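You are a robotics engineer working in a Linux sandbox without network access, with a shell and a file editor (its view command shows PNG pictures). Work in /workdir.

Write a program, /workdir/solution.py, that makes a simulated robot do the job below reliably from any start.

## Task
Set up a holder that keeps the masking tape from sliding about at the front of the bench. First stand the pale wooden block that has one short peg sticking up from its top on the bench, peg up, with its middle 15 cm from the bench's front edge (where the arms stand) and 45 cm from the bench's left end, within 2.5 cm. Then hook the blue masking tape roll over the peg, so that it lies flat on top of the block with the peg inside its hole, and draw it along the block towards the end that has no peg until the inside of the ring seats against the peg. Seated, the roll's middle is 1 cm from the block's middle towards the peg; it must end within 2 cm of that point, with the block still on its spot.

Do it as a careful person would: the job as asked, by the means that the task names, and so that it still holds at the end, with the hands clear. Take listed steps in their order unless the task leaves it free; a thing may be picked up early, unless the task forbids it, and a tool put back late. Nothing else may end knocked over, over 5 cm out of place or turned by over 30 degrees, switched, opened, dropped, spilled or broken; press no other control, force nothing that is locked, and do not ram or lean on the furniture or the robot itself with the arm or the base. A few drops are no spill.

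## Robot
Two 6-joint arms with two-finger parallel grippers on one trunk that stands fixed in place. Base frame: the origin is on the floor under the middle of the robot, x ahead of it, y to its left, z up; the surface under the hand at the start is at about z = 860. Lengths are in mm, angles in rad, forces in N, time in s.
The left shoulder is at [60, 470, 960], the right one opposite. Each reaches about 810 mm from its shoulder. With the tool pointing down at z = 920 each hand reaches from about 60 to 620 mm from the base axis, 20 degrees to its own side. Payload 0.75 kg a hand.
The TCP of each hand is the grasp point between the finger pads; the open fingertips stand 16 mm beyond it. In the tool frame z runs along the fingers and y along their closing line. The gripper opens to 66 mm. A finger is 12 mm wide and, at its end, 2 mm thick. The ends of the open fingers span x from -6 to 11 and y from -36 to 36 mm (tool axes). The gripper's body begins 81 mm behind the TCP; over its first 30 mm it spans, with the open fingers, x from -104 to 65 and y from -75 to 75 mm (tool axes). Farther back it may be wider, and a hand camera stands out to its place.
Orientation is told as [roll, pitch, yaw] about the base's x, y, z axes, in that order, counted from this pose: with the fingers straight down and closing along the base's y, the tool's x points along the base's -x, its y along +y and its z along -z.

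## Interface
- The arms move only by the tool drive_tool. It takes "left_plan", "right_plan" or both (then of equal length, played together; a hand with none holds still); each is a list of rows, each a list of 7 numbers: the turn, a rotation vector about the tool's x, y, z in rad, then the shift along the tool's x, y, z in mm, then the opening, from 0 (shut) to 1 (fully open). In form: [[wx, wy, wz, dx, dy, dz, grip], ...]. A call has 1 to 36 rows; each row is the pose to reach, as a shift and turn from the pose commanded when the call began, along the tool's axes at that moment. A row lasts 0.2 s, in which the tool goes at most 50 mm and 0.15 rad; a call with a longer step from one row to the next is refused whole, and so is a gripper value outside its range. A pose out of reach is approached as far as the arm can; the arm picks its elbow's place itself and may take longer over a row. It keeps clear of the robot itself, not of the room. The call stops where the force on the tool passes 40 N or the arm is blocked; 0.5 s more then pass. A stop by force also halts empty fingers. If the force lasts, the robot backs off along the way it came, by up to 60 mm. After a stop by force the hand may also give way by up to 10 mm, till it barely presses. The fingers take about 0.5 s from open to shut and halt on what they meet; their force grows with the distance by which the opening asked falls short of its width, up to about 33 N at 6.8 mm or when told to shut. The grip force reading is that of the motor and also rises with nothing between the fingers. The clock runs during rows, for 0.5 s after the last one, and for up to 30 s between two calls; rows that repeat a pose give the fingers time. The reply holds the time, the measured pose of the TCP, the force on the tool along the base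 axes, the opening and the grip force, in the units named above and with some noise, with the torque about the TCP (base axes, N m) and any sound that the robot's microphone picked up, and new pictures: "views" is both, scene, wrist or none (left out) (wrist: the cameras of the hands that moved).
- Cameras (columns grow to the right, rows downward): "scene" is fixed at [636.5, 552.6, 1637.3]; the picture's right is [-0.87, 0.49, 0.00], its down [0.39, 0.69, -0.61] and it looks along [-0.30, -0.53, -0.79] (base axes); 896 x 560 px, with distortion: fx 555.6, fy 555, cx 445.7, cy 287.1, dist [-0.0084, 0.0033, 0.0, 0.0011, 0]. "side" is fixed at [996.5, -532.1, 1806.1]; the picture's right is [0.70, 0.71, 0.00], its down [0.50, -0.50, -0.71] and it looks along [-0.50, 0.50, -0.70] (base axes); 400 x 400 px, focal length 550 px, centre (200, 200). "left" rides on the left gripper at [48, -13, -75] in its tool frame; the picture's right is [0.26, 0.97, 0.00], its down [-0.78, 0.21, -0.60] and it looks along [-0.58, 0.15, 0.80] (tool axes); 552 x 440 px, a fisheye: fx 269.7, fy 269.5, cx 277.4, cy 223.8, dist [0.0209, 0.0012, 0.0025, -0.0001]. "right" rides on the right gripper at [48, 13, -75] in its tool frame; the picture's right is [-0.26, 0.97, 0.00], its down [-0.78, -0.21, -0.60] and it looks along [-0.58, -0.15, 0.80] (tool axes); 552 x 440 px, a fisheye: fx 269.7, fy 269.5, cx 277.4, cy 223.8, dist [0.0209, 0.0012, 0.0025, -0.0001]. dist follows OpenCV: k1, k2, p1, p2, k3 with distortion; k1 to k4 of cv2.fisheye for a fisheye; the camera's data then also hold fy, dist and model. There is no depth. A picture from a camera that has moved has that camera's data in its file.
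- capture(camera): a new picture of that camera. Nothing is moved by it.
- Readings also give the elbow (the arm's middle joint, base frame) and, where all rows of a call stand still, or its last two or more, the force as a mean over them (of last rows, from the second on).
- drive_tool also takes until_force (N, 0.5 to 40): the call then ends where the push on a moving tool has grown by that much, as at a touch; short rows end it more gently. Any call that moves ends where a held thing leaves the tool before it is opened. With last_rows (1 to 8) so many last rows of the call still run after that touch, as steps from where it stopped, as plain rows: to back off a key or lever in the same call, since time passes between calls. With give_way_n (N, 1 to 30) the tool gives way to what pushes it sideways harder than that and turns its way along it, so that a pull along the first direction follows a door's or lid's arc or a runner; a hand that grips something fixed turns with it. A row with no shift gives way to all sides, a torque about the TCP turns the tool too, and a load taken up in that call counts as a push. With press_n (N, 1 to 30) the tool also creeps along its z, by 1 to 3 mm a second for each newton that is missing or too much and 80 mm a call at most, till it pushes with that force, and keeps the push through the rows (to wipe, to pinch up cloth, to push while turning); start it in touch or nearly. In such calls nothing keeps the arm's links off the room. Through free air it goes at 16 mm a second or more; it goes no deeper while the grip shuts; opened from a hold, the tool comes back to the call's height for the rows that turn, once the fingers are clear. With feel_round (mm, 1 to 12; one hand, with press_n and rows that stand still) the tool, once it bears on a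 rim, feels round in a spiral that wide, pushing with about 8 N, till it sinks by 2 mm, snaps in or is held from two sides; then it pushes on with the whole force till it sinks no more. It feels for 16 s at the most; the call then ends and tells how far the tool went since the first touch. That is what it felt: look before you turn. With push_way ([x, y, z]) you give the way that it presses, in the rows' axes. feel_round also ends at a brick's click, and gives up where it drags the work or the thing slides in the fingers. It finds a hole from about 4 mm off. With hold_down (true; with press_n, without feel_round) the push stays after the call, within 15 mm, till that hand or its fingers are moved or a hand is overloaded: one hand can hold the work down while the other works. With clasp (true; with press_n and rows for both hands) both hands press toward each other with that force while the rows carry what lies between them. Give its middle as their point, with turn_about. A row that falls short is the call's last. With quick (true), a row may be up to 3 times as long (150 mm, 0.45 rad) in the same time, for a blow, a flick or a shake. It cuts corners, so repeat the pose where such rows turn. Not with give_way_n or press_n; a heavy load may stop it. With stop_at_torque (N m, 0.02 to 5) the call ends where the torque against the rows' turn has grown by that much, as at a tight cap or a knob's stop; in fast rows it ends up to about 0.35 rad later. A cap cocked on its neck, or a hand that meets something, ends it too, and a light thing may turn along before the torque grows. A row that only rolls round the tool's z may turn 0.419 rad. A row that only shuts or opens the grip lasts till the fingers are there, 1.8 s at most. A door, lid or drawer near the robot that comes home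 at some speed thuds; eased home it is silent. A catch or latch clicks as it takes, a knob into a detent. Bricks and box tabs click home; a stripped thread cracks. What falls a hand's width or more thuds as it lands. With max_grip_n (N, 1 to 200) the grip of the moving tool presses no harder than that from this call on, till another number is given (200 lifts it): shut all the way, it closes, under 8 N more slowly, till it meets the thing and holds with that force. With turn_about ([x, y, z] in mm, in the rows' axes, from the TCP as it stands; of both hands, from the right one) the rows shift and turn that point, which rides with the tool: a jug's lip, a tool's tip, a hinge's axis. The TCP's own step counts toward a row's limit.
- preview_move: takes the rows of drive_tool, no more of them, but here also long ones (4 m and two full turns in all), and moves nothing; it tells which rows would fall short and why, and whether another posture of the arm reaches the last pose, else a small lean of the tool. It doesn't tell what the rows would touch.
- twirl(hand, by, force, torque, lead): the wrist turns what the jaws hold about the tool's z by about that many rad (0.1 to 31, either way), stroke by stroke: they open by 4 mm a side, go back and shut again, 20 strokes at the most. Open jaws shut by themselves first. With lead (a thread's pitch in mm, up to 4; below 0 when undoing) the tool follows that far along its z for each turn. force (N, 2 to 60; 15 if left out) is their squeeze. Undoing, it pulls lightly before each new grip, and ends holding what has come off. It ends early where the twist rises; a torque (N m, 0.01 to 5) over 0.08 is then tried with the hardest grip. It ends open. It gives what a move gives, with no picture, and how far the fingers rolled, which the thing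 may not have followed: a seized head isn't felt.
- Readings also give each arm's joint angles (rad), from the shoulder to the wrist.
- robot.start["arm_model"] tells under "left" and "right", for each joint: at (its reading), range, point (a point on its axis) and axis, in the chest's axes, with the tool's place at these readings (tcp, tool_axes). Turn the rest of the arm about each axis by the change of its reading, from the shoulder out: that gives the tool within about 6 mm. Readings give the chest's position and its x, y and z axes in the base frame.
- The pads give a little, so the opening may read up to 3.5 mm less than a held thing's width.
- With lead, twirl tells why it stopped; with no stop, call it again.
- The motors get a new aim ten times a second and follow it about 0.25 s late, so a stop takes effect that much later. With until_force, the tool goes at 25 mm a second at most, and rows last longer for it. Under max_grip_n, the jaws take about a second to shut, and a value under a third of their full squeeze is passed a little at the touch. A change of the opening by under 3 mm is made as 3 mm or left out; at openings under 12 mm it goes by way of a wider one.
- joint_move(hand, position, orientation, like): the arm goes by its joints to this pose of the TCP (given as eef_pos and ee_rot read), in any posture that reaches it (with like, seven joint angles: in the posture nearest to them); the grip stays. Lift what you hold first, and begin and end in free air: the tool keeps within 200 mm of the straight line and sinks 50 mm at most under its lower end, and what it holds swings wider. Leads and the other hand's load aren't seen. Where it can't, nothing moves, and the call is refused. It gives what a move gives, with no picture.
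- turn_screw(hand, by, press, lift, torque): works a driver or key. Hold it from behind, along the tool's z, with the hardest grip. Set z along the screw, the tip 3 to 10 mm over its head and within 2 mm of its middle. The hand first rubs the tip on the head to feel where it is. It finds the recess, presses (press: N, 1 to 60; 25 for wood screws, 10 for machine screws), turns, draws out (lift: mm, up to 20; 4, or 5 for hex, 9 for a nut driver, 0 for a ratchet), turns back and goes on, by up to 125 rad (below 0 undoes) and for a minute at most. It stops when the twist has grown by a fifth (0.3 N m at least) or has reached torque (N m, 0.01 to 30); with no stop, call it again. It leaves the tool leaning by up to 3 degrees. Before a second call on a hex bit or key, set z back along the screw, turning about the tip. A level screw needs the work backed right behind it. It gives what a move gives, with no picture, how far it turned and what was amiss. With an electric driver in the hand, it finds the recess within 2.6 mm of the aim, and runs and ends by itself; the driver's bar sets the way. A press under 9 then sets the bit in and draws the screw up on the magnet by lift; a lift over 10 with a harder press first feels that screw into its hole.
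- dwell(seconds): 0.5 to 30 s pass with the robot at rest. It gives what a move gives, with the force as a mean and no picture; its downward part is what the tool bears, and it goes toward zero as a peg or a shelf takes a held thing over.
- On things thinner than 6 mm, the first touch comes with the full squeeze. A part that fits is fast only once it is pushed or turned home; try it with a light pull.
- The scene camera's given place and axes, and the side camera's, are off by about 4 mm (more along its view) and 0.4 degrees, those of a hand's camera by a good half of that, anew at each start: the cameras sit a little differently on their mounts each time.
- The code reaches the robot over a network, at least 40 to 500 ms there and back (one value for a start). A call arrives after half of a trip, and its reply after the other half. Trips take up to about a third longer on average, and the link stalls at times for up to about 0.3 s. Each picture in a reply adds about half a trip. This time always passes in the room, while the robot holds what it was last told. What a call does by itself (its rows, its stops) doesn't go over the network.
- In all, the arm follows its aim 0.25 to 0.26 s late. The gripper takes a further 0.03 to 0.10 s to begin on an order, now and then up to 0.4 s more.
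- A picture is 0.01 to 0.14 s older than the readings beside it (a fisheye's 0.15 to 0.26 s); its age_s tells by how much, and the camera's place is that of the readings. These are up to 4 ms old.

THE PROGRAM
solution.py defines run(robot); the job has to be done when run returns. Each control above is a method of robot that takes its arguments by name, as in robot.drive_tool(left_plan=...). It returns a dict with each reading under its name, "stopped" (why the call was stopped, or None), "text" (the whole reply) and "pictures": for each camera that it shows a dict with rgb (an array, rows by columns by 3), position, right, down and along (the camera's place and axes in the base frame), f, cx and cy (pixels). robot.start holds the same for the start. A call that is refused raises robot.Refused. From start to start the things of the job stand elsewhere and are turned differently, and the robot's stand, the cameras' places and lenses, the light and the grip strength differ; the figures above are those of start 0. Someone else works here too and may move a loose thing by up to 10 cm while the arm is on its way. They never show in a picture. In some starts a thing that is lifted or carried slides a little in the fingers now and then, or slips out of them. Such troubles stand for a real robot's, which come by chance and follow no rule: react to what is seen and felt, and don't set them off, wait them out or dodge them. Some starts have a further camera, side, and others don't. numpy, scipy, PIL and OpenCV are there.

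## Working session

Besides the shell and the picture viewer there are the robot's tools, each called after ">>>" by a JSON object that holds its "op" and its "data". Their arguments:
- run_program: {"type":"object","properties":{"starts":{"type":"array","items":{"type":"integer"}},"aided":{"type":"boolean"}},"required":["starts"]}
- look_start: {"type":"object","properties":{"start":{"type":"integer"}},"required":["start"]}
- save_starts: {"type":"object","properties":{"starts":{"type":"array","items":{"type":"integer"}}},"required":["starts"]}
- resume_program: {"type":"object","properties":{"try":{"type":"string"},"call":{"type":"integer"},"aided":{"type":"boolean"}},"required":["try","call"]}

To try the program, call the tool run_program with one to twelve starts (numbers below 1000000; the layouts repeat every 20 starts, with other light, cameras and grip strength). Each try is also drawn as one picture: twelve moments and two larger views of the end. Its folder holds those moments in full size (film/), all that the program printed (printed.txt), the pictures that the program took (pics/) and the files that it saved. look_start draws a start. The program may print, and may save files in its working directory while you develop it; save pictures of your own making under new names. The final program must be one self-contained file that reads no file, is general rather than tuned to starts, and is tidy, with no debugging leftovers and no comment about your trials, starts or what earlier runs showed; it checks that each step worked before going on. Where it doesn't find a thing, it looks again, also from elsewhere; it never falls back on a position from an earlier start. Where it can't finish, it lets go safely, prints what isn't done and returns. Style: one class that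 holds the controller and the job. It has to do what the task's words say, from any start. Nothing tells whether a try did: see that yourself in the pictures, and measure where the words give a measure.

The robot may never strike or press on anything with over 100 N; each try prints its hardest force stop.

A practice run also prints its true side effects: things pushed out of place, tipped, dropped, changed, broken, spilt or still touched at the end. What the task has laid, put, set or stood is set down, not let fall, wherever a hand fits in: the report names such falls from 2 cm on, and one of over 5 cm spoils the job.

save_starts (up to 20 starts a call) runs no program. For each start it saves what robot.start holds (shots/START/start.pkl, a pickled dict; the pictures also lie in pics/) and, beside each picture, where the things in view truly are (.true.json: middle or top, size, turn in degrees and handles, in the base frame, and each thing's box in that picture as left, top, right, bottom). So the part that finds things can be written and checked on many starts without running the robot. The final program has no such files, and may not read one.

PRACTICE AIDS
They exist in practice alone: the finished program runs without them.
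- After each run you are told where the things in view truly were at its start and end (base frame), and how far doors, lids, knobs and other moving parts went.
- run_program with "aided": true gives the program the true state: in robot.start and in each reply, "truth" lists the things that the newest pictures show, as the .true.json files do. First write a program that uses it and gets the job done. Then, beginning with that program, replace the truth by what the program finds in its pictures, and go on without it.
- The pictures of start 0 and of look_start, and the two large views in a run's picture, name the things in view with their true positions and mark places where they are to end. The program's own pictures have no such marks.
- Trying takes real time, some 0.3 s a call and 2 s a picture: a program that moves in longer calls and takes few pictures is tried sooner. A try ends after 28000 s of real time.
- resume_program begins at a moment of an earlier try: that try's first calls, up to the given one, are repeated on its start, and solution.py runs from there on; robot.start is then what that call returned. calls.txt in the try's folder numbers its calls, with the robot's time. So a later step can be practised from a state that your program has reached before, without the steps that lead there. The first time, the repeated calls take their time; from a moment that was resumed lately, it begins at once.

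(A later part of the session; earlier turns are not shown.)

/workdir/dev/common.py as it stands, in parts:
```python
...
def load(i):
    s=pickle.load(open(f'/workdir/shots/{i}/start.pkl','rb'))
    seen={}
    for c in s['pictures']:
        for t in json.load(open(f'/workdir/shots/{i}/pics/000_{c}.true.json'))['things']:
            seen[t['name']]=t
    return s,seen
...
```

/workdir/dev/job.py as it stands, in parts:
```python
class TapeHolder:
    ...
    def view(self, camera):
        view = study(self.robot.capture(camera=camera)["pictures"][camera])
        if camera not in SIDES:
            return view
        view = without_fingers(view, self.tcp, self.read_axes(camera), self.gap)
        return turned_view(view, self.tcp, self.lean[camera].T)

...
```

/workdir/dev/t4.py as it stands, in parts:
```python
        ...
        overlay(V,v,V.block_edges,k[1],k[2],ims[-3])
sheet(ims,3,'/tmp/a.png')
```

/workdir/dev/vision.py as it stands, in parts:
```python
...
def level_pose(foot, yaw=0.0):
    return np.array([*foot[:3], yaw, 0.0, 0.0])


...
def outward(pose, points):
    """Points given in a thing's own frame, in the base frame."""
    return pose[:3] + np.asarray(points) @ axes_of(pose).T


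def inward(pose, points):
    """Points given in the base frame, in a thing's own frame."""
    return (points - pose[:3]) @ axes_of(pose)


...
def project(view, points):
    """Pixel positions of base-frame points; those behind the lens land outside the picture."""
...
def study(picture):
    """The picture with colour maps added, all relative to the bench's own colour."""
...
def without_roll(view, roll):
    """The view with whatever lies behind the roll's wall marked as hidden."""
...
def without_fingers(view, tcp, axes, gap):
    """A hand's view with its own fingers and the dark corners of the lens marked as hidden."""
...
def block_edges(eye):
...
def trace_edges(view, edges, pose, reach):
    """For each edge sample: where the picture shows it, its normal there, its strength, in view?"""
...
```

View /workdir/runs/007_start25/film.png

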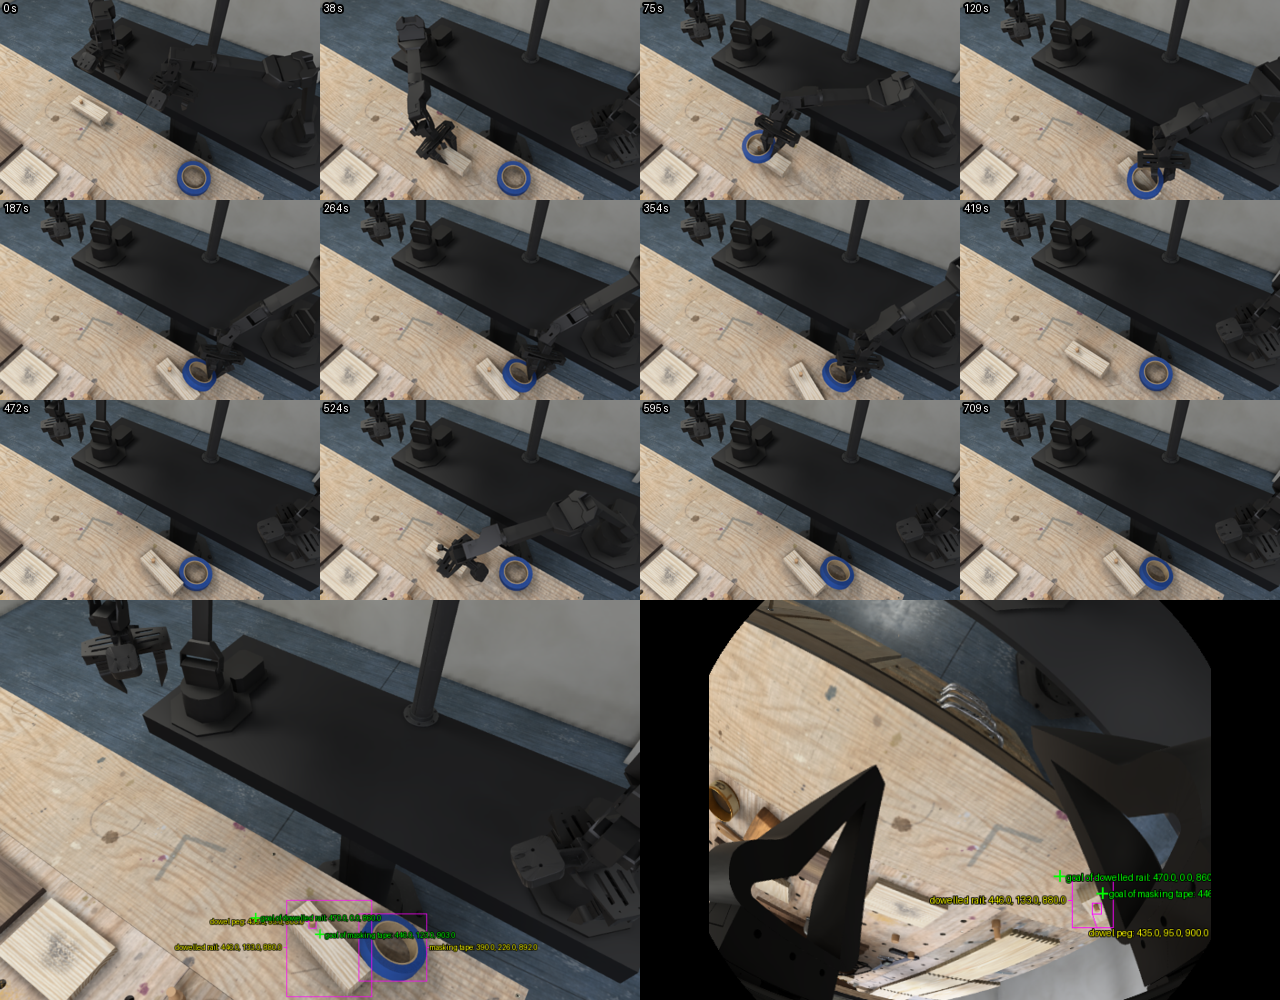

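```bash
cd /workdir; cat > dev/logs.py <<'EOF'
import sys,pickle,cv2,numpy as np; sys.path.insert(0,'/workdir/dev')
from scipy.spatial.transform import Rotation
import vision as V
np.set_printoptions(suppress=True,linewidth=200,precision=1)
def captures(run):
    """n -> dict(pic, camera, reading, truth, marks)"""
    L=pickle.load(open(f'/workdir/runs/{run}/log.pkl','rb')); out={}; n=0; reading={}; cur=None; step=''
    for name,k,r in L:
        if name=='start': reading=dict(r); continue
        if name=='note':
            if str(k[0]).startswith('>'): step=k[0].split()[1]
            continue
        if name=='mark':
            if cur is not None: cur['marks'].append(k)
            continue
        n+=1
        if name=='capture':
            cur=out[n]=dict(pic=r['pictures'][k['camera']],camera=k['camera'],reading=dict(reading),truth={t['name']:t for t in r.get('truth') or []},marks=[],step=step)
        else: reading.update(r)
    return out
def overlay(view,edges_of,pose,im,k=1,col=(255,0,0)):
    for e in edges_of(V.inward(pose,view['position'])):
        for u in V.project(view,V.outward(pose,e[0])):
            cv2.circle(im,tuple(int(round(((a+.5)*k-.5)*8)) for a in u),7,col,-1,cv2.LINE_AA,3)
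    return im
def hand_view(c,cam=None):
    h=c['camera']; r=c['reading']; v=V.study(c['pic'])
    if h in V.SIDES:
        axes=Rotation.from_euler('xyz',r[h+'_ee_rot']).as_matrix()@V.FINGERS_DOWN
        v=V.without_fingers(v,np.array(r[h+'_eef_pos']),axes,r[h+'_finger_gap'])
    return dict(v,**(cam or {}))
def sheet(ims,n,path):
    ims=list(ims)
    while len(ims)%n: ims.append(ims[0]*0)
    cv2.imwrite(path,np.vstack([np.hstack(ims[k:k+n]) for k in range(0,len(ims),n)])[:,:,::-1])
EOF
cat > dev/pics.py <<'EOF'
from logs import *
# usage: pics.py [-r] cols run:n,n,n run:n
raw='-r' in sys.argv; args=[a for a in sys.argv[1:] if a!='-r']; cols=int(args[0]); ims=[]
for a in args[1:]:
    run,ns=a.split(':'); C=captures(run)
    for n in (map(int,ns.split(',')) if ns else C):
        c=C[n]; im=c['pic']['rgb'].copy()
        if not raw:
          for name,(pose,vis,match),guess,slack,cam in c['marks']:
            if name!='edge': overlay(dict(c['pic'],**cam),V.block_edges if name=='block' else V.roll_edges,pose,im,col=(255,0,0) if name=='block' else (0,255,0))
        if im.shape[:2]!=(440,552): im=cv2.resize(im,(552,440),interpolation=cv2.INTER_AREA)
        cv2.putText(im,f'{run[4:]} {n}',(5,22),0,.6,(255,255,0),2); ims.append(im)
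sheet(ims,cols,'/tmp/a.png')
EOF
cd dev; python3 pics.py 3 007_start25:65,23,30 007_start8:104,166,49; grep -n "" ../runs/007_start47/printed.txt | sed -n 60,140p
```

```text
60:  # 73 left rail [468, 48, 918] y-91.0 t1 tape [412, 290, 872] y70.0 t0
61:      block vis 0.73 match 0.77 [469.   53.7 899.4] [-91.2   0.1   0.1]
62:> set_down #73 left [469.66  54.03 865.36  -1.59   0.     0.  ]
63:< set_down #87 None tcp [467.8  54.3 893.3] gap 49.6
64:  # 88 left rail [467, 49, 880] y-90.0 t0 tape [412, 290, 872] y70.0 t0
65:      block vis 0.73 match 0.83 [468.2  54.9 861.2] [-90.9   0.6   0.3]
66:  # 93 scene rail [467, 49, 880] y-90.0 t0 tape [412, 290, 872] y70.0 t0
67:      roll vis 1.00 match 1.00 [414.5 291.  860.1] [0.  0.2 1. ]
68:  # 94 scene rail [467, 49, 880] y-90.0 t0 tape [412, 290, 872] y70.0 t0
69:      block vis 1.00 match 0.97 [472.1  50.3 860. ] [-90.  -0.   0.]
70:> hook_roll #94 right [414.45 290.98 860.     0.     0.     0.  ]
71:> take #94 left roll [414.45 290.98 860.    -2.62   0.     0.  ] 0.0 0.26
72:  # 97 left rail [467, 49, 880] y-90.0 t0 tape [412, 290, 872] y70.0 t0
73:      roll vis 0.83 match 1.00 [409.7 293.8 859.3] [-150.1   -0.7    0.7]
74:  # 100 left rail [467, 49, 880] y-90.0 t0 tape [412, 290, 872] y70.0 t0
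75:      roll vis 0.79 match 0.92 [410.6 295.5 858.7] [-150.     0.2    0. ]
76:  # 107 left rail [467, 49, 880] y-90.0 t0 tape [414, 296, 873] y75.0 t1
77:      roll vis 0.48 match 0.97 [413.3 300.2 860.1] [-150.1    0.    -0.5]
78:< take #107 [-3.75  4.18 -1.17  0.    0.    0.  ] tcp [387.7 337.5 881.4] gap 15.3
79:> carry #107 left [468.38  24.52 930.83  -3.14   0.     0.  ]
80:  # 110 left rail [467, 49, 880] y-90.0 t0 tape [415, 297, 943] y75.0 t0
81:      roll vis 0.49 match 1.00 [413.9 300.9 930.3] [-150.3    0.4   -0.1]
82:  # 113 left rail [467, 49, 880] y-90.0 t0 tape [469, 20, 945] y46.0 t1
83:      roll vis 0.48 match 1.00 [469.1  24.8 931.9] [179.8  -0.   -0.3]
84:      block vis 0.52 match 0.63 [467.   56.4 859.5] [-90.4  -0.2   0.2]
85:> set_down #113 left [466.94  26.54 899.63  -3.15  -0.     0.  ]
86:< set_down #120 None tcp [462.7  71.1 922. ] gap 15.3
87:  # 121 left rail [467, 49, 880] y-90.0 t0 tape [465, 22, 914] y45.0 t1
88:      roll vis 0.47 match 1.00 [465.2  26.8 901.1] [179.4  -0.1   0.3]
89:      block vis 0.46 match 0.84 [467.   56.1 860.6] [-90.4   1.8   0.4]
90:> draw_roll #122 left [466.96  56.07 860.57  -1.58   0.03   0.01] [465.16  26.75 901.06   3.13  -0.     0.01]
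91:  # 123 left rail [467, 49, 880] y-90.0 t0 tape [466, 22, 912] y45.0 t0
92:      roll vis 0.55 match 1.00 [465.8  28.1 899.5] [179.2   1.1  -0.1]
93:      block vis 0.37 match 0.73 [467.3  56.4 860. ] [-91.4   2.6  -1.4]
94:  # 132 left rail [467, 49, 880] y-90.0 t0 tape [467, 26, 912] y45.0 t0
95:      roll vis 0.52 match 1.00 [466.9  32.  899.1] [179.1   1.2  -0. ]
96:      block vis 0.36 match 0.67 [467.6  57.7 859.3] [-92.4   3.3  -2.8]
97:  # 136 left rail [467, 49, 880] y-90.0 t0 tape [467, 33, 912] y45.0 t0
98:      roll vis 0.54 match 1.00 [467.4  38.8 899.9] [179.    1.   -0.1]
99:      block vis 0.31 match 0.64 [468.   56.8 860.9] [-93.3   2.5  -4.3]
100:  # 139 left rail [467, 49, 880] y-90.0 t0 tape [467, 41, 912] y44.0 t0
101:      roll vis 0.54 match 1.00 [466.8  47.2 899.1] [178.8   1.1   0. ]
102:      block vis 0.32 match 0.25 [454.1  53.5 861.1] [-49.9   1.9  -3.7]
103:Looking again, as the block is not under the roll.
104:> recover #139 left
105:  # 143 scene rail [467, 49, 880] y-90.0 t0 tape [467, 41, 912] y44.0 t0
106:      roll vis 1.00 match 1.00 [471.7  41.5 898.7] [-0.  -0.4  0.5]
107:> move_roll_aside #143 right [472.21  41.98 900.    -0.     0.     0.  ]
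108:> take #143 left roll [472.21  41.98 900.    -2.62   0.     0.  ] 0.0 0.26
109:  # 145 left rail [467, 49, 880] y-90.0 t0 tape [467, 41, 912] y44.0 t0
110:      roll vis 0.82 match 1.00 [466.1  48.6 895.5] [-150.    -0.     0.4]
111:  # 148 left rail [467, 49, 880] y-90.0 t0 tape [467, 41, 912] y44.0 t0
112:      roll vis 0.77 match 0.99 [467.6  47.2 901.7] [-150.1    0.2   -0.4]
113:  # 158 left rail [466, 53, 880] y-90.0 t0 tape [468, 44, 912] y47.0 t0
114:      roll vis 0.47 match 1.00 [467.8  49.2 899.8] [-150.3    0.7   -0. ]
115:< take #158 [-5.11  4.97  1.69 -0.    0.    0.  ] tcp [445.   87.1 923.1] gap 16.3
116:> carry #158 left [437.73 265.27 933.69  -2.62   0.     0.  ]
117:  # 161 left rail [466, 56, 880] y-91.0 t0 tape [471, 44, 947] y48.0 t0
118:      roll vis 0.48 match 1.00 [470.8  49.2 934.2] [-150.1    0.9    0.2]
119:  # 163 left rail [466, 56, 880] y-91.0 t0 tape [437, 260, 950] y48.0 t1
120:      roll vis 0.48 match 1.00 [436.  263.3 937.5] [-150.2   -0.3    0.7]
121:> set_down #163 left [437.73 265.27 861.69  -2.62   0.     0.  ]
122:< set_down #176 None tcp [417.7 302.2 882.5] gap 16.0
123:  # 177 left rail [466, 56, 880] y-91.0 t0 tape [442, 260, 873] y48.0 t0
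124:      roll vis 0.47 match 1.00 [442.  264.7 859.6] [-150.2    0.7    0.1]
125:  # 182 scene rail [466, 56, 880] y-91.0 t0 tape [442, 260, 872] y48.0 t0
126:      roll vis 1.00 match 1.00 [444.9 261.4 859.7] [0.  0.2 1.2]
127:  # 183 scene rail [466, 56, 880] y-91.0 t0 tape [442, 260, 872] y48.0 t0
128:      block vis 1.00 match 0.96 [471.1  56.6 860. ] [-90.1  -0.    0. ]
129:> hook_roll #183 right [445.   261.42 860.     0.     0.     0.  ]
130:> take #183 left roll [445.   261.42 860.    -2.62   0.     0.  ] 0.0 0.26
131:  # 185 left rail [466, 56, 880] y-91.0 t0 tape [442, 260, 872] y48.0 t0
132:      roll vis 0.84 match 1.00 [442.6 263.7 859.5] [-150.1   -0.7   -0.2]
133:  # 188 left rail [466, 56, 880] y-91.0 t0 tape [442, 260, 872] y48.0 t0
134:      roll vis 0.77 match 0.95 [441.4 267.  858.7] [-150.1    0.6    0.3]
135:  # 195 left rail [466, 56, 880] y-91.0 t0 tape [441, 264, 872] y49.0 t0
136:      roll vis 0.46 match 1.00 [440.6 268.3 859.7] [-150.3    0.7    0. ]
137:< take #195 [-3.2   4.66 -0.79 -0.    0.    0.  ] tcp [417.6 306.5 881.3] gap 17.3
138:> carry #195 left [467.76  31.23 931.21  -3.15   0.     0.  ]
139:  # 198 left rail [466, 56, 880] y-91.0 t0 tape [443, 265, 945] y51.0 t0
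140:      roll vis 0.48 match 1.00 [442.5 268.5 931.9] [-150.2    1.    -0.2]
```

View /tmp/a.png

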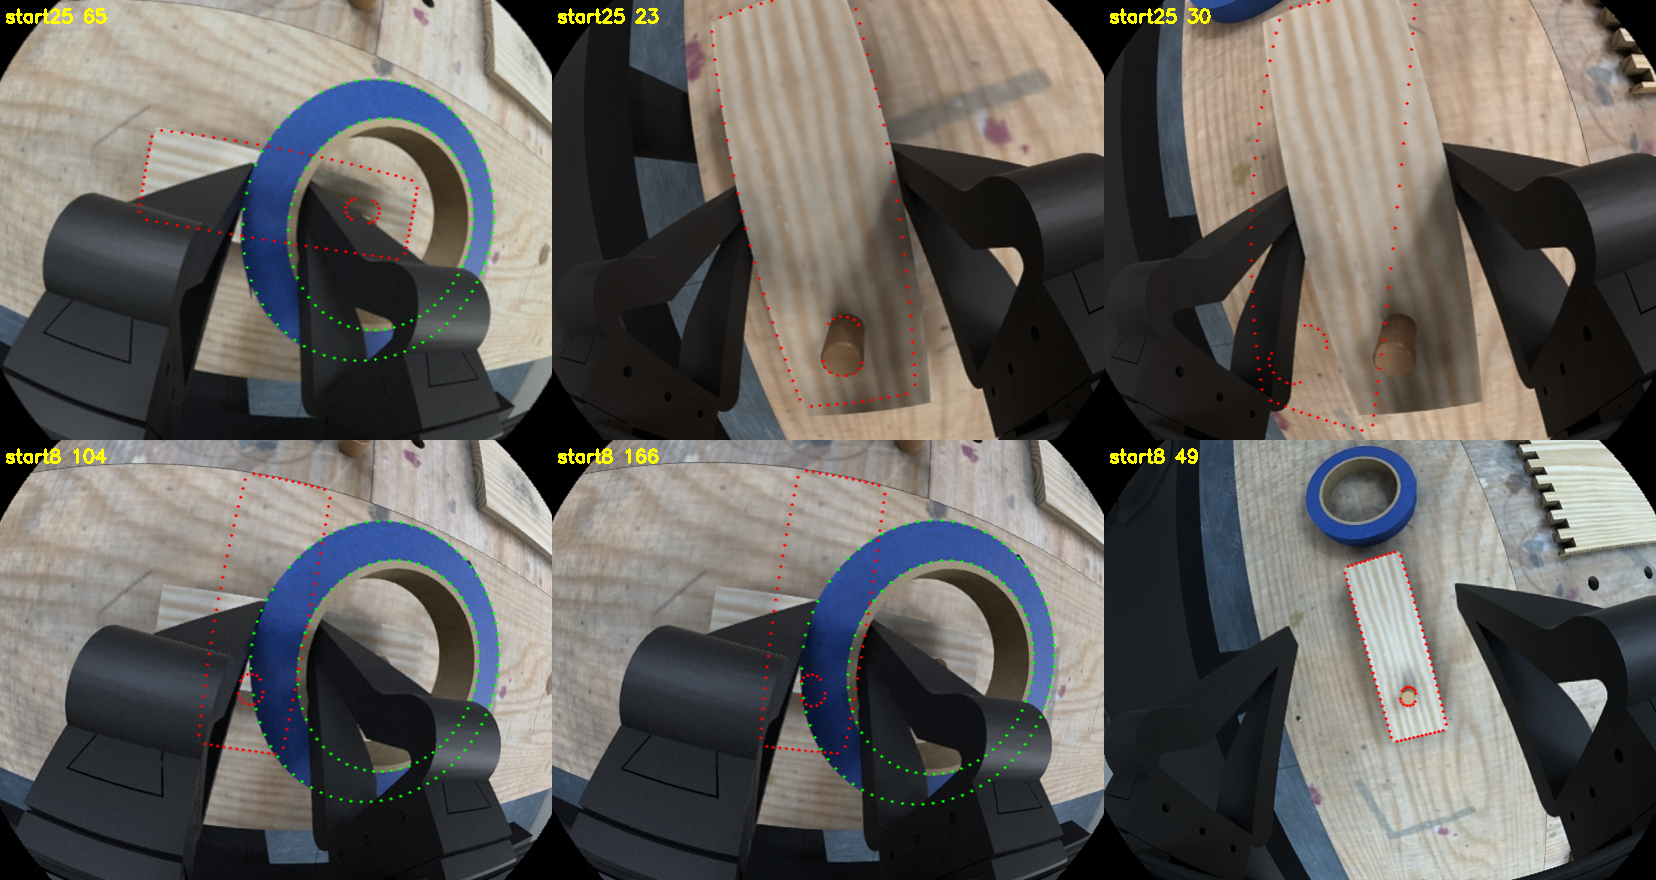

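```bash
cd /workdir/dev; cat > t6.py <<'EOF'
from logs import *
ims=[]
def g(a,lo,hi): return np.repeat((np.clip((a-lo)/(hi-lo),0,1)*255).astype(np.uint8)[...,None],3,2)
for a in sys.argv[1:]:
    run,ns=a.split(':'); C=captures(run)
    for n in map(int,ns.split(',')):
        c=C[n]; v=hand_view(c)
        rgb=cv2.GaussianBlur(c['pic']['rgb'].astype(np.float32),(0,0),1.0)+4
        r,gr,b=np.moveaxis(np.log(rgb),-1,0)
        m=(v['clear']>0.5)&~v['dark']&(v['tape']<0.1)
        rg=r-gr; gb=gr-b; pk=rg-0.6*gb
        row=[c['pic']['rgb'],g(v['pale'],0.5,1.6),g(-pk+np.median(pk[m]),-0.04,0.06),g(-rg+np.median(rg[m]),-0.1,0.15)]
        ims+=[cv2.resize(x,(460,367),interpolation=cv2.INTER_AREA) for x in row]
sheet(ims,4,'/tmp/a.png')
EOF
python3 t6.py 007_start25:65,23 007_start8:104 007_start47:139
```

```text
(no output)
```

View /tmp/a.png

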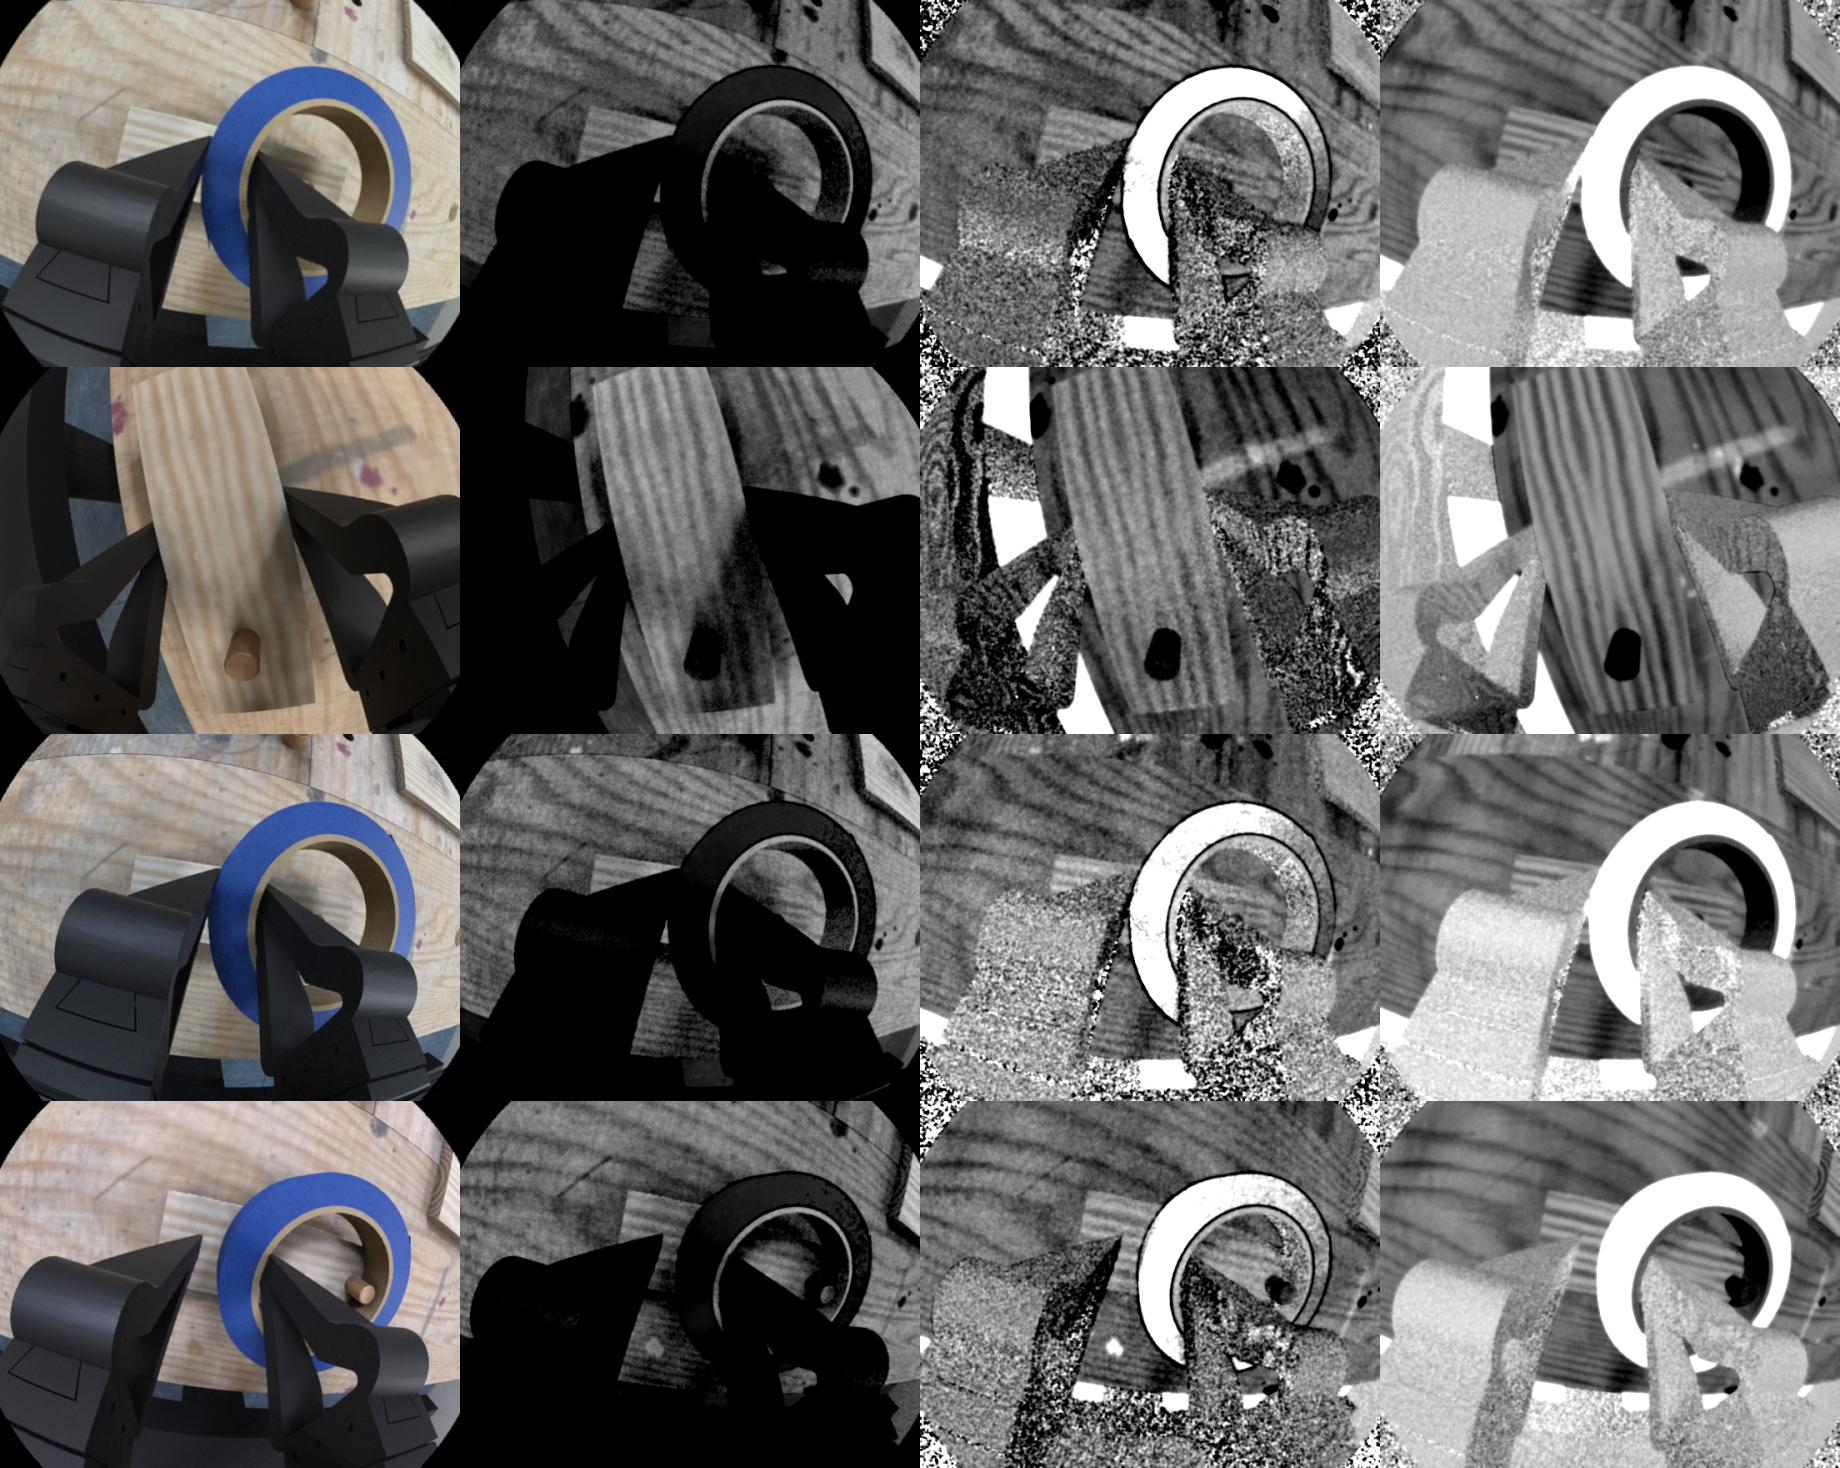

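```bash
cd /workdir/dev; cat > t7.py <<'EOF'
from logs import *
ims=[]
for run,n in (('007_start25',65),('007_start47',113)):
    c=captures(run)[n]; roll=c['marks'][0][1][0]; cam=c['marks'][0][4]
    v=V.without_roll(hand_view(c,cam),roll)
    block=V.level_pose(roll[:3]+[0,30,-72],-np.pi/2)
    print(run)
    for dx in (60,80,90,100,120):
        row=[]
        for dy in (-30,0,30,60,90):
            p=block+[dx,dy,0,0,0,0]
            e=V.block_edges(V.inward(p,v['position']))
            vis=V.trace_edges(v,e,p,2)[3]
            row.append(f'{vis.mean():.2f}/{vis[:14].mean():.1f}')
        print(dx,row)
    for dx,dy in ((90,30),(90,60),(105,30)):
        im=c['pic']['rgb'].copy(); overlay(v,V.block_edges,block+[dx,dy,0,0,0,0],im); ims.append(im)
sheet(ims,3,'/tmp/b.png')
EOF
python3 t7.py; python3 pics.py 3 007_start47:145,148,123; grep -n "" ../runs/007_start47/printed.txt | sed -n 140,200p; cp /tmp/a.png /tmp/c.png
```

```text
007_start25
60 ['0.42/0.0', '0.53/0.0', '0.61/0.0', '0.79/1.0', '0.92/1.0']
80 ['0.58/0.3', '0.61/0.3', '0.74/0.8', '0.87/1.0', '0.92/1.0']
90 ['0.67/0.5', '0.66/0.6', '0.71/1.0', '0.74/1.0', '0.70/1.0']
100 ['0.66/0.7', '0.66/1.0', '0.66/1.0', '0.69/1.0', '0.53/0.5']
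120 ['0.74/1.0', '0.68/1.0', '0.60/0.7', '0.52/0.5', '0.40/0.2']
007_start47
60 ['0.54/0.0', '0.51/0.0', '0.57/0.5', '0.63/1.0', '0.61/1.0']
80 ['0.52/0.6', '0.50/0.8', '0.54/1.0', '0.51/0.6', '0.44/0.4']
90 ['0.58/1.0', '0.54/1.0', '0.53/0.9', '0.49/0.4', '0.32/0.0']
100 ['0.57/1.0', '0.54/1.0', '0.47/0.5', '0.38/0.0', '0.29/0.0']
120 ['0.40/0.6', '0.31/0.3', '0.20/0.0', '0.09/0.0', '0.00/0.0']
140:      roll vis 0.48 match 1.00 [442.5 268.5 931.9] [-150.2    1.    -0.2]
141:  # 201 left rail [466, 56, 880] y-91.0 t0 tape [468, 25, 944] y21.0 t1
142:      roll vis 0.49 match 1.00 [467.8  30.5 931.4] [179.5   0.1  -0.5]
143:      block vis 0.51 match 0.72 [467.2  62.2 859. ] [-90.4  -0.   -0.9]
144:> set_down #201 left [466.37  32.21 899.01  -3.15  -0.    -0.02]
145:< set_down #207 None tcp [465.7  78.3 921.3] gap 17.0
146:  # 208 left rail [466, 56, 880] y-91.0 t0 tape [467, 29, 913] y21.0 t0
147:      roll vis 0.48 match 1.00 [467.3  34.  899.6] [179.8   0.7   0.2]
148:      block vis 0.40 match 0.85 [466.2  62.3 860.7] [-90.6  -1.    0.2]
149:> draw_roll #209 left [466.17  62.25 860.73  -1.58  -0.02   0.  ] [467.35  33.98 899.62   3.14   0.01   0.  ]
150:  # 210 left rail [466, 56, 880] y-91.0 t0 tape [467, 29, 912] y21.0 t0
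151:      roll vis 0.51 match 1.00 [467.   34.5 899.4] [179.6   1.1  -0. ]
152:      block vis 0.36 match 0.87 [466.3  62.  860.6] [-90.8  -0.1  -0.5]
153:  # 213 left rail [466, 56, 880] y-91.0 t0 tape [468, 32, 912] y22.0 t0
154:      roll vis 0.54 match 1.00 [467.6  38.1 900. ] [179.4   1.1  -0. ]
155:      block vis 0.33 match 0.87 [465.9  62.4 861.5] [-91.    1.    0.3]
156:  # 222 left rail [466, 56, 880] y-91.0 t0 tape [469, 42, 912] y21.0 t0
157:      roll vis 0.53 match 1.00 [468.3  48.5 899.1] [179.3   1.3   0.1]
158:      block vis 0.30 match 0.91 [465.5  63.4 860.6] [-90.8   1.8   0.9]
159:  # 231 left rail [466, 56, 880] y-91.0 t0 tape [470, 49, 912] y20.0 t0
160:      roll vis 0.55 match 1.00 [469.3  54.6 899.1] [179.1   1.1  -0. ]
161:      block vis 0.29 match 0.95 [465.9  63.2 860.5] [-90.9   1.9   0.7]
162:  # 239 left rail [466, 56, 880] y-91.0 t0 tape [470, 49, 912] y20.0 t0
163:      roll vis 0.77 match 1.00 [469.3  55.6 899.7] [179.1   0.7   0.2]
164:      block vis 0.34 match 0.97 [466.   64.4 861.6] [-91.1   2.    0.4]
165:> holder_is_on_spot #240 left
166:  # 241 scene rail [466, 56, 880] y-91.0 t0 tape [470, 49, 912] y20.0 t0
167:      roll vis 1.00 match 0.99 [474.7  49.4 900. ] [-179.9   -0.     0. ]
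168:Done: the block is on its spot and the roll is seated against the peg.
169:calls 241 time 272.7
```

View /tmp/b.png

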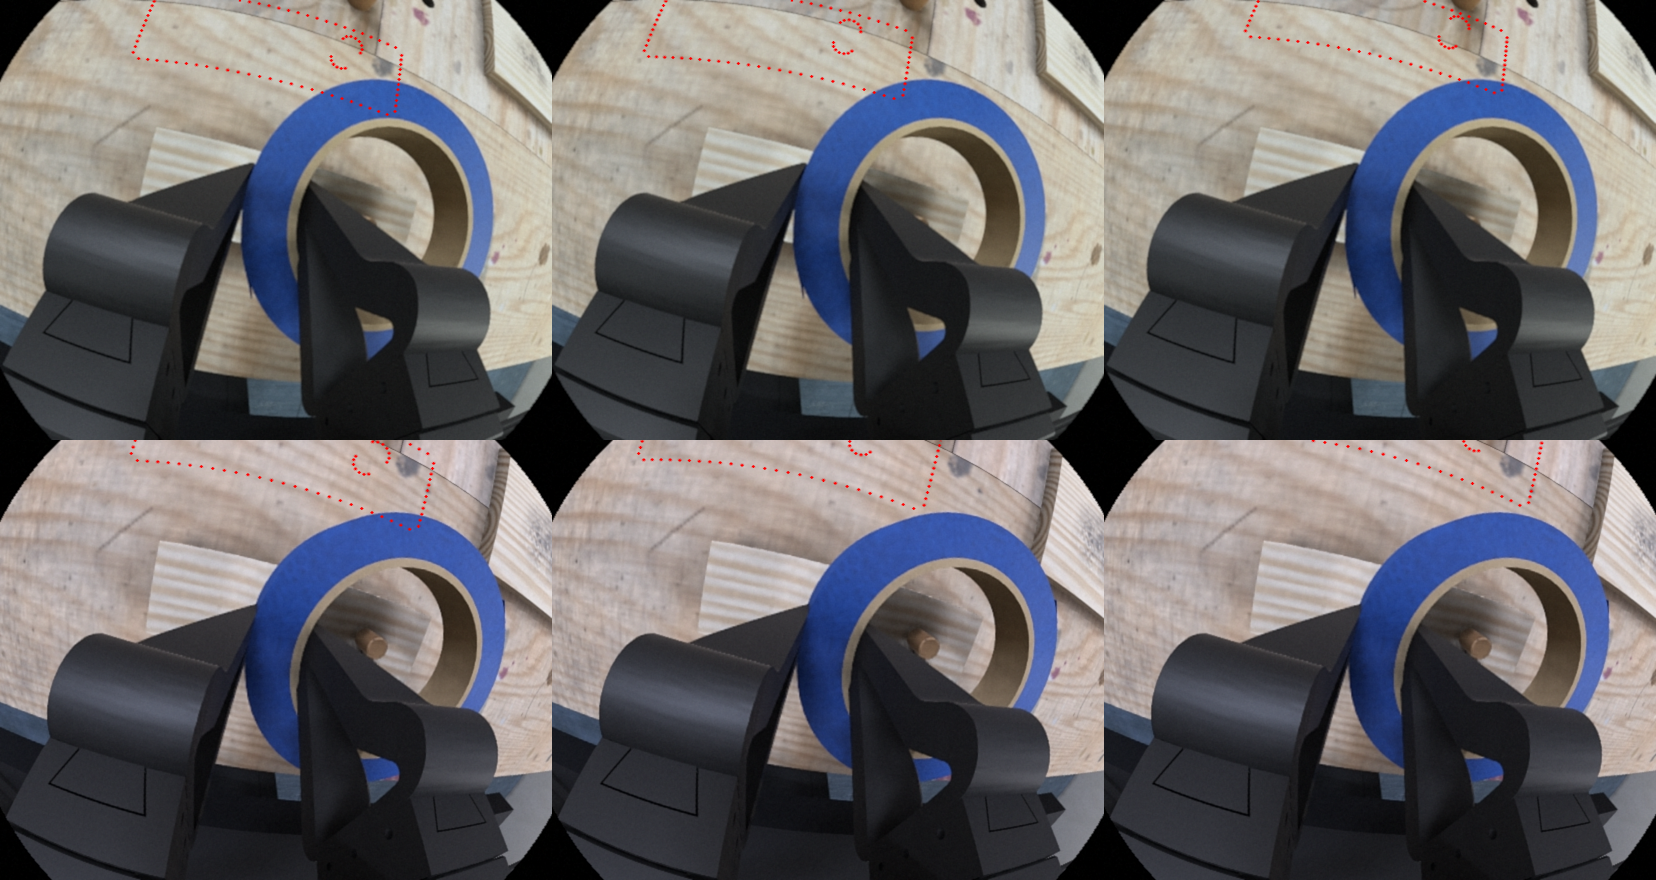

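View /tmp/c.png

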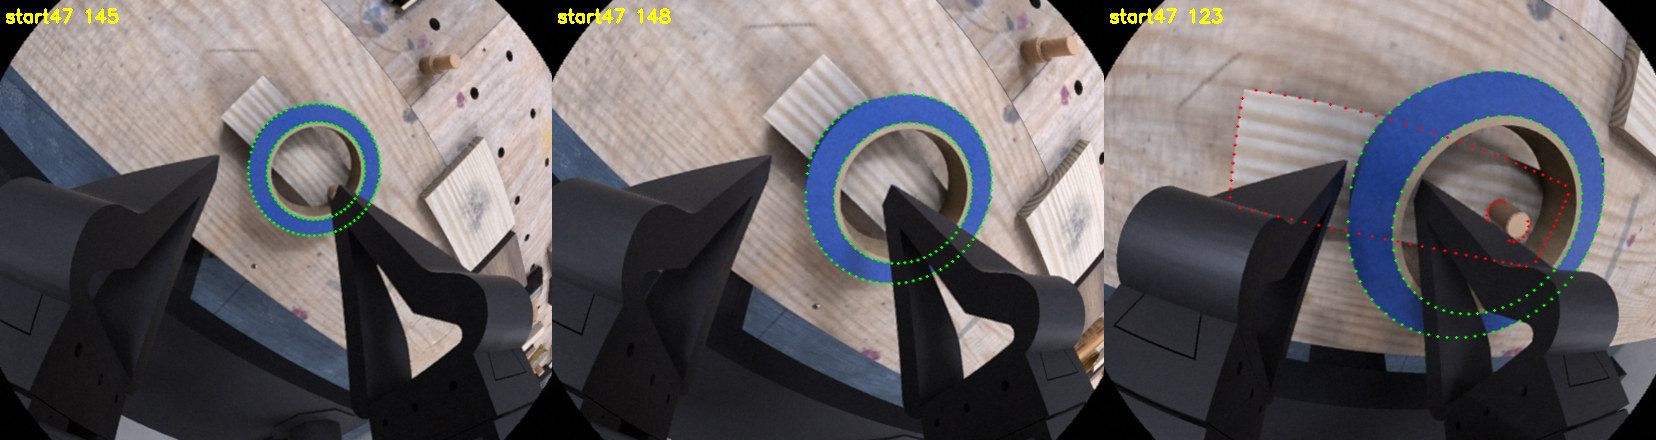

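```bash
cd /workdir/dev; cat > t7.py <<'EOF'
from logs import *
ims=[]
for run,n in (('007_start25',65),('007_start8',104),('007_start47',113)):
    c=captures(run)[n]; roll=c['marks'][0][1][0]; cam=c['marks'][0][4]
    v=V.without_roll(hand_view(c,cam),roll)
    print(run, c['reading']['left_ee_rot'])
    for h in (72,85):
      block=V.level_pose(roll[:3]+[0,30,-h],-np.pi/2)
      for dx in (20,30,40,50,60,70):
        row=[]
        for dy in (-30,0,30,60,80,100,120):
            p=block+[dx,dy,0,0,0,0]
            e=V.block_edges(V.inward(p,v['position']))
            vis=V.trace_edges(v,e,p,2)[3]
            row.append(f'{vis.mean():.2f}/{vis[:14].mean():.1f}')
        print(h,dx,*row)
    for dx,dy in ((25,0),(50,90),(55,100)):
        im=c['pic']['rgb'].copy(); overlay(v,V.block_edges,block+[dx,dy,0,0,0,0],im); ims.append(im)
sheet(ims,3,'/tmp/b.png')
EOF
python3 t7.py
```

```text
007_start25 [0.024, 0.534, 3.142]
72 20 0.34/0.6 0.58/1.0 0.58/0.4 0.54/0.0 0.70/1.0 0.79/1.0 0.78/1.0
72 30 0.36/0.4 0.59/1.0 0.57/0.2 0.63/0.4 0.76/1.0 0.86/1.0 0.82/1.0
72 40 0.44/0.4 0.61/0.6 0.61/0.0 0.73/0.6 0.81/1.0 0.91/1.0 0.83/1.0
72 50 0.41/0.0 0.54/0.1 0.62/0.0 0.78/0.9 0.83/1.0 0.92/1.0 0.81/1.0
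72 60 0.42/0.0 0.53/0.0 0.61/0.0 0.79/1.0 0.88/1.0 0.91/1.0 0.80/1.0
72 70 0.49/0.0 0.54/0.0 0.67/0.4 0.83/1.0 0.91/1.0 0.89/1.0 0.78/1.0
85 20 0.46/1.0 0.64/1.0 0.57/0.4 0.52/0.0 0.70/1.0 0.77/1.0 0.90/1.0
85 30 0.42/0.8 0.61/1.0 0.57/0.2 0.62/0.3 0.74/1.0 0.83/1.0 0.96/1.0
85 40 0.47/0.5 0.66/0.8 0.61/0.0 0.69/0.5 0.79/1.0 0.91/1.0 0.98/1.0
85 50 0.47/0.3 0.58/0.2 0.62/0.0 0.74/0.8 0.83/1.0 0.94/1.0 0.94/1.0
85 60 0.42/0.0 0.52/0.0 0.60/0.0 0.79/1.0 0.87/1.0 0.99/1.0 0.90/1.0
85 70 0.43/0.0 0.54/0.0 0.64/0.2 0.81/1.0 0.90/1.0 1.00/1.0 0.86/1.0
007_start8 [-0.019, 0.545, 3.136]
72 20 0.31/0.6 0.56/1.0 0.56/0.4 0.56/0.1 0.71/1.0 0.80/1.0 0.83/1.0
72 30 0.33/0.4 0.58/1.0 0.56/0.2 0.63/0.4 0.77/1.0 0.87/1.0 0.86/1.0
72 40 0.43/0.4 0.61/0.6 0.61/0.0 0.72/0.6 0.81/1.0 0.92/1.0 0.84/1.0
72 50 0.40/0.0 0.54/0.1 0.61/0.0 0.79/1.0 0.84/1.0 0.97/1.0 0.83/1.0
72 60 0.42/0.0 0.53/0.0 0.61/0.0 0.80/1.0 0.88/1.0 0.96/1.0 0.82/1.0
72 70 0.46/0.0 0.52/0.0 0.67/0.4 0.83/1.0 0.92/1.0 0.91/1.0 0.79/1.0
85 20 0.41/1.0 0.62/1.0 0.53/0.2 0.52/0.1 0.71/1.0 0.79/1.0 0.90/1.0
85 30 0.41/0.9 0.59/1.0 0.54/0.1 0.61/0.4 0.74/1.0 0.84/1.0 0.96/1.0
85 40 0.44/0.5 0.63/0.8 0.59/0.0 0.70/0.6 0.80/1.0 0.92/1.0 1.00/1.0
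85 50 0.47/0.3 0.58/0.2 0.62/0.0 0.74/0.9 0.83/1.0 0.97/1.0 0.97/1.0
85 60 0.43/0.0 0.53/0.0 0.61/0.0 0.80/1.0 0.87/1.0 1.00/1.0 0.92/1.0
85 70 0.43/0.0 0.54/0.0 0.66/0.3 0.81/1.0 0.91/1.0 1.00/1.0 0.89/1.0
007_start47 [0.014, 0.232, -3.133]
72 20 0.41/0.6 0.64/1.0 0.61/0.2 0.60/0.2 0.79/1.0 0.80/1.0 0.80/1.0
72 30 0.40/0.4 0.62/0.9 0.58/0.0 0.68/0.5 0.80/1.0 0.80/1.0 0.78/1.0
72 40 0.46/0.1 0.58/0.2 0.64/0.0 0.79/1.0 0.80/1.0 0.78/1.0 0.74/1.0
72 50 0.44/0.0 0.54/0.0 0.63/0.0 0.79/1.0 0.78/1.0 0.79/1.0 0.72/1.0
72 60 0.54/0.0 0.51/0.0 0.57/0.5 0.63/1.0 0.62/1.0 0.60/1.0 0.53/1.0
72 70 0.49/0.2 0.46/0.2 0.57/1.0 0.60/1.0 0.59/1.0 0.50/0.6 0.42/0.6
85 20 0.50/1.0 0.67/1.0 0.57/0.0 0.63/0.4 0.79/1.0 0.90/1.0 0.88/1.0
85 30 0.46/0.6 0.61/0.7 0.59/0.0 0.70/0.6 0.82/1.0 0.89/1.0 0.83/1.0
85 40 0.47/0.3 0.59/0.2 0.62/0.0 0.78/1.0 0.86/1.0 0.88/1.0 0.80/1.0
85 50 0.44/0.0 0.56/0.0 0.62/0.0 0.81/1.0 0.86/1.0 0.86/1.0 0.77/1.0
85 60 0.44/0.0 0.54/0.0 0.61/0.5 0.71/1.0 0.71/1.0 0.68/1.0 0.61/1.0
85 70 0.48/0.0 0.46/0.1 0.62/1.0 0.66/1.0 0.66/1.0 0.59/1.0 0.52/0.9
```

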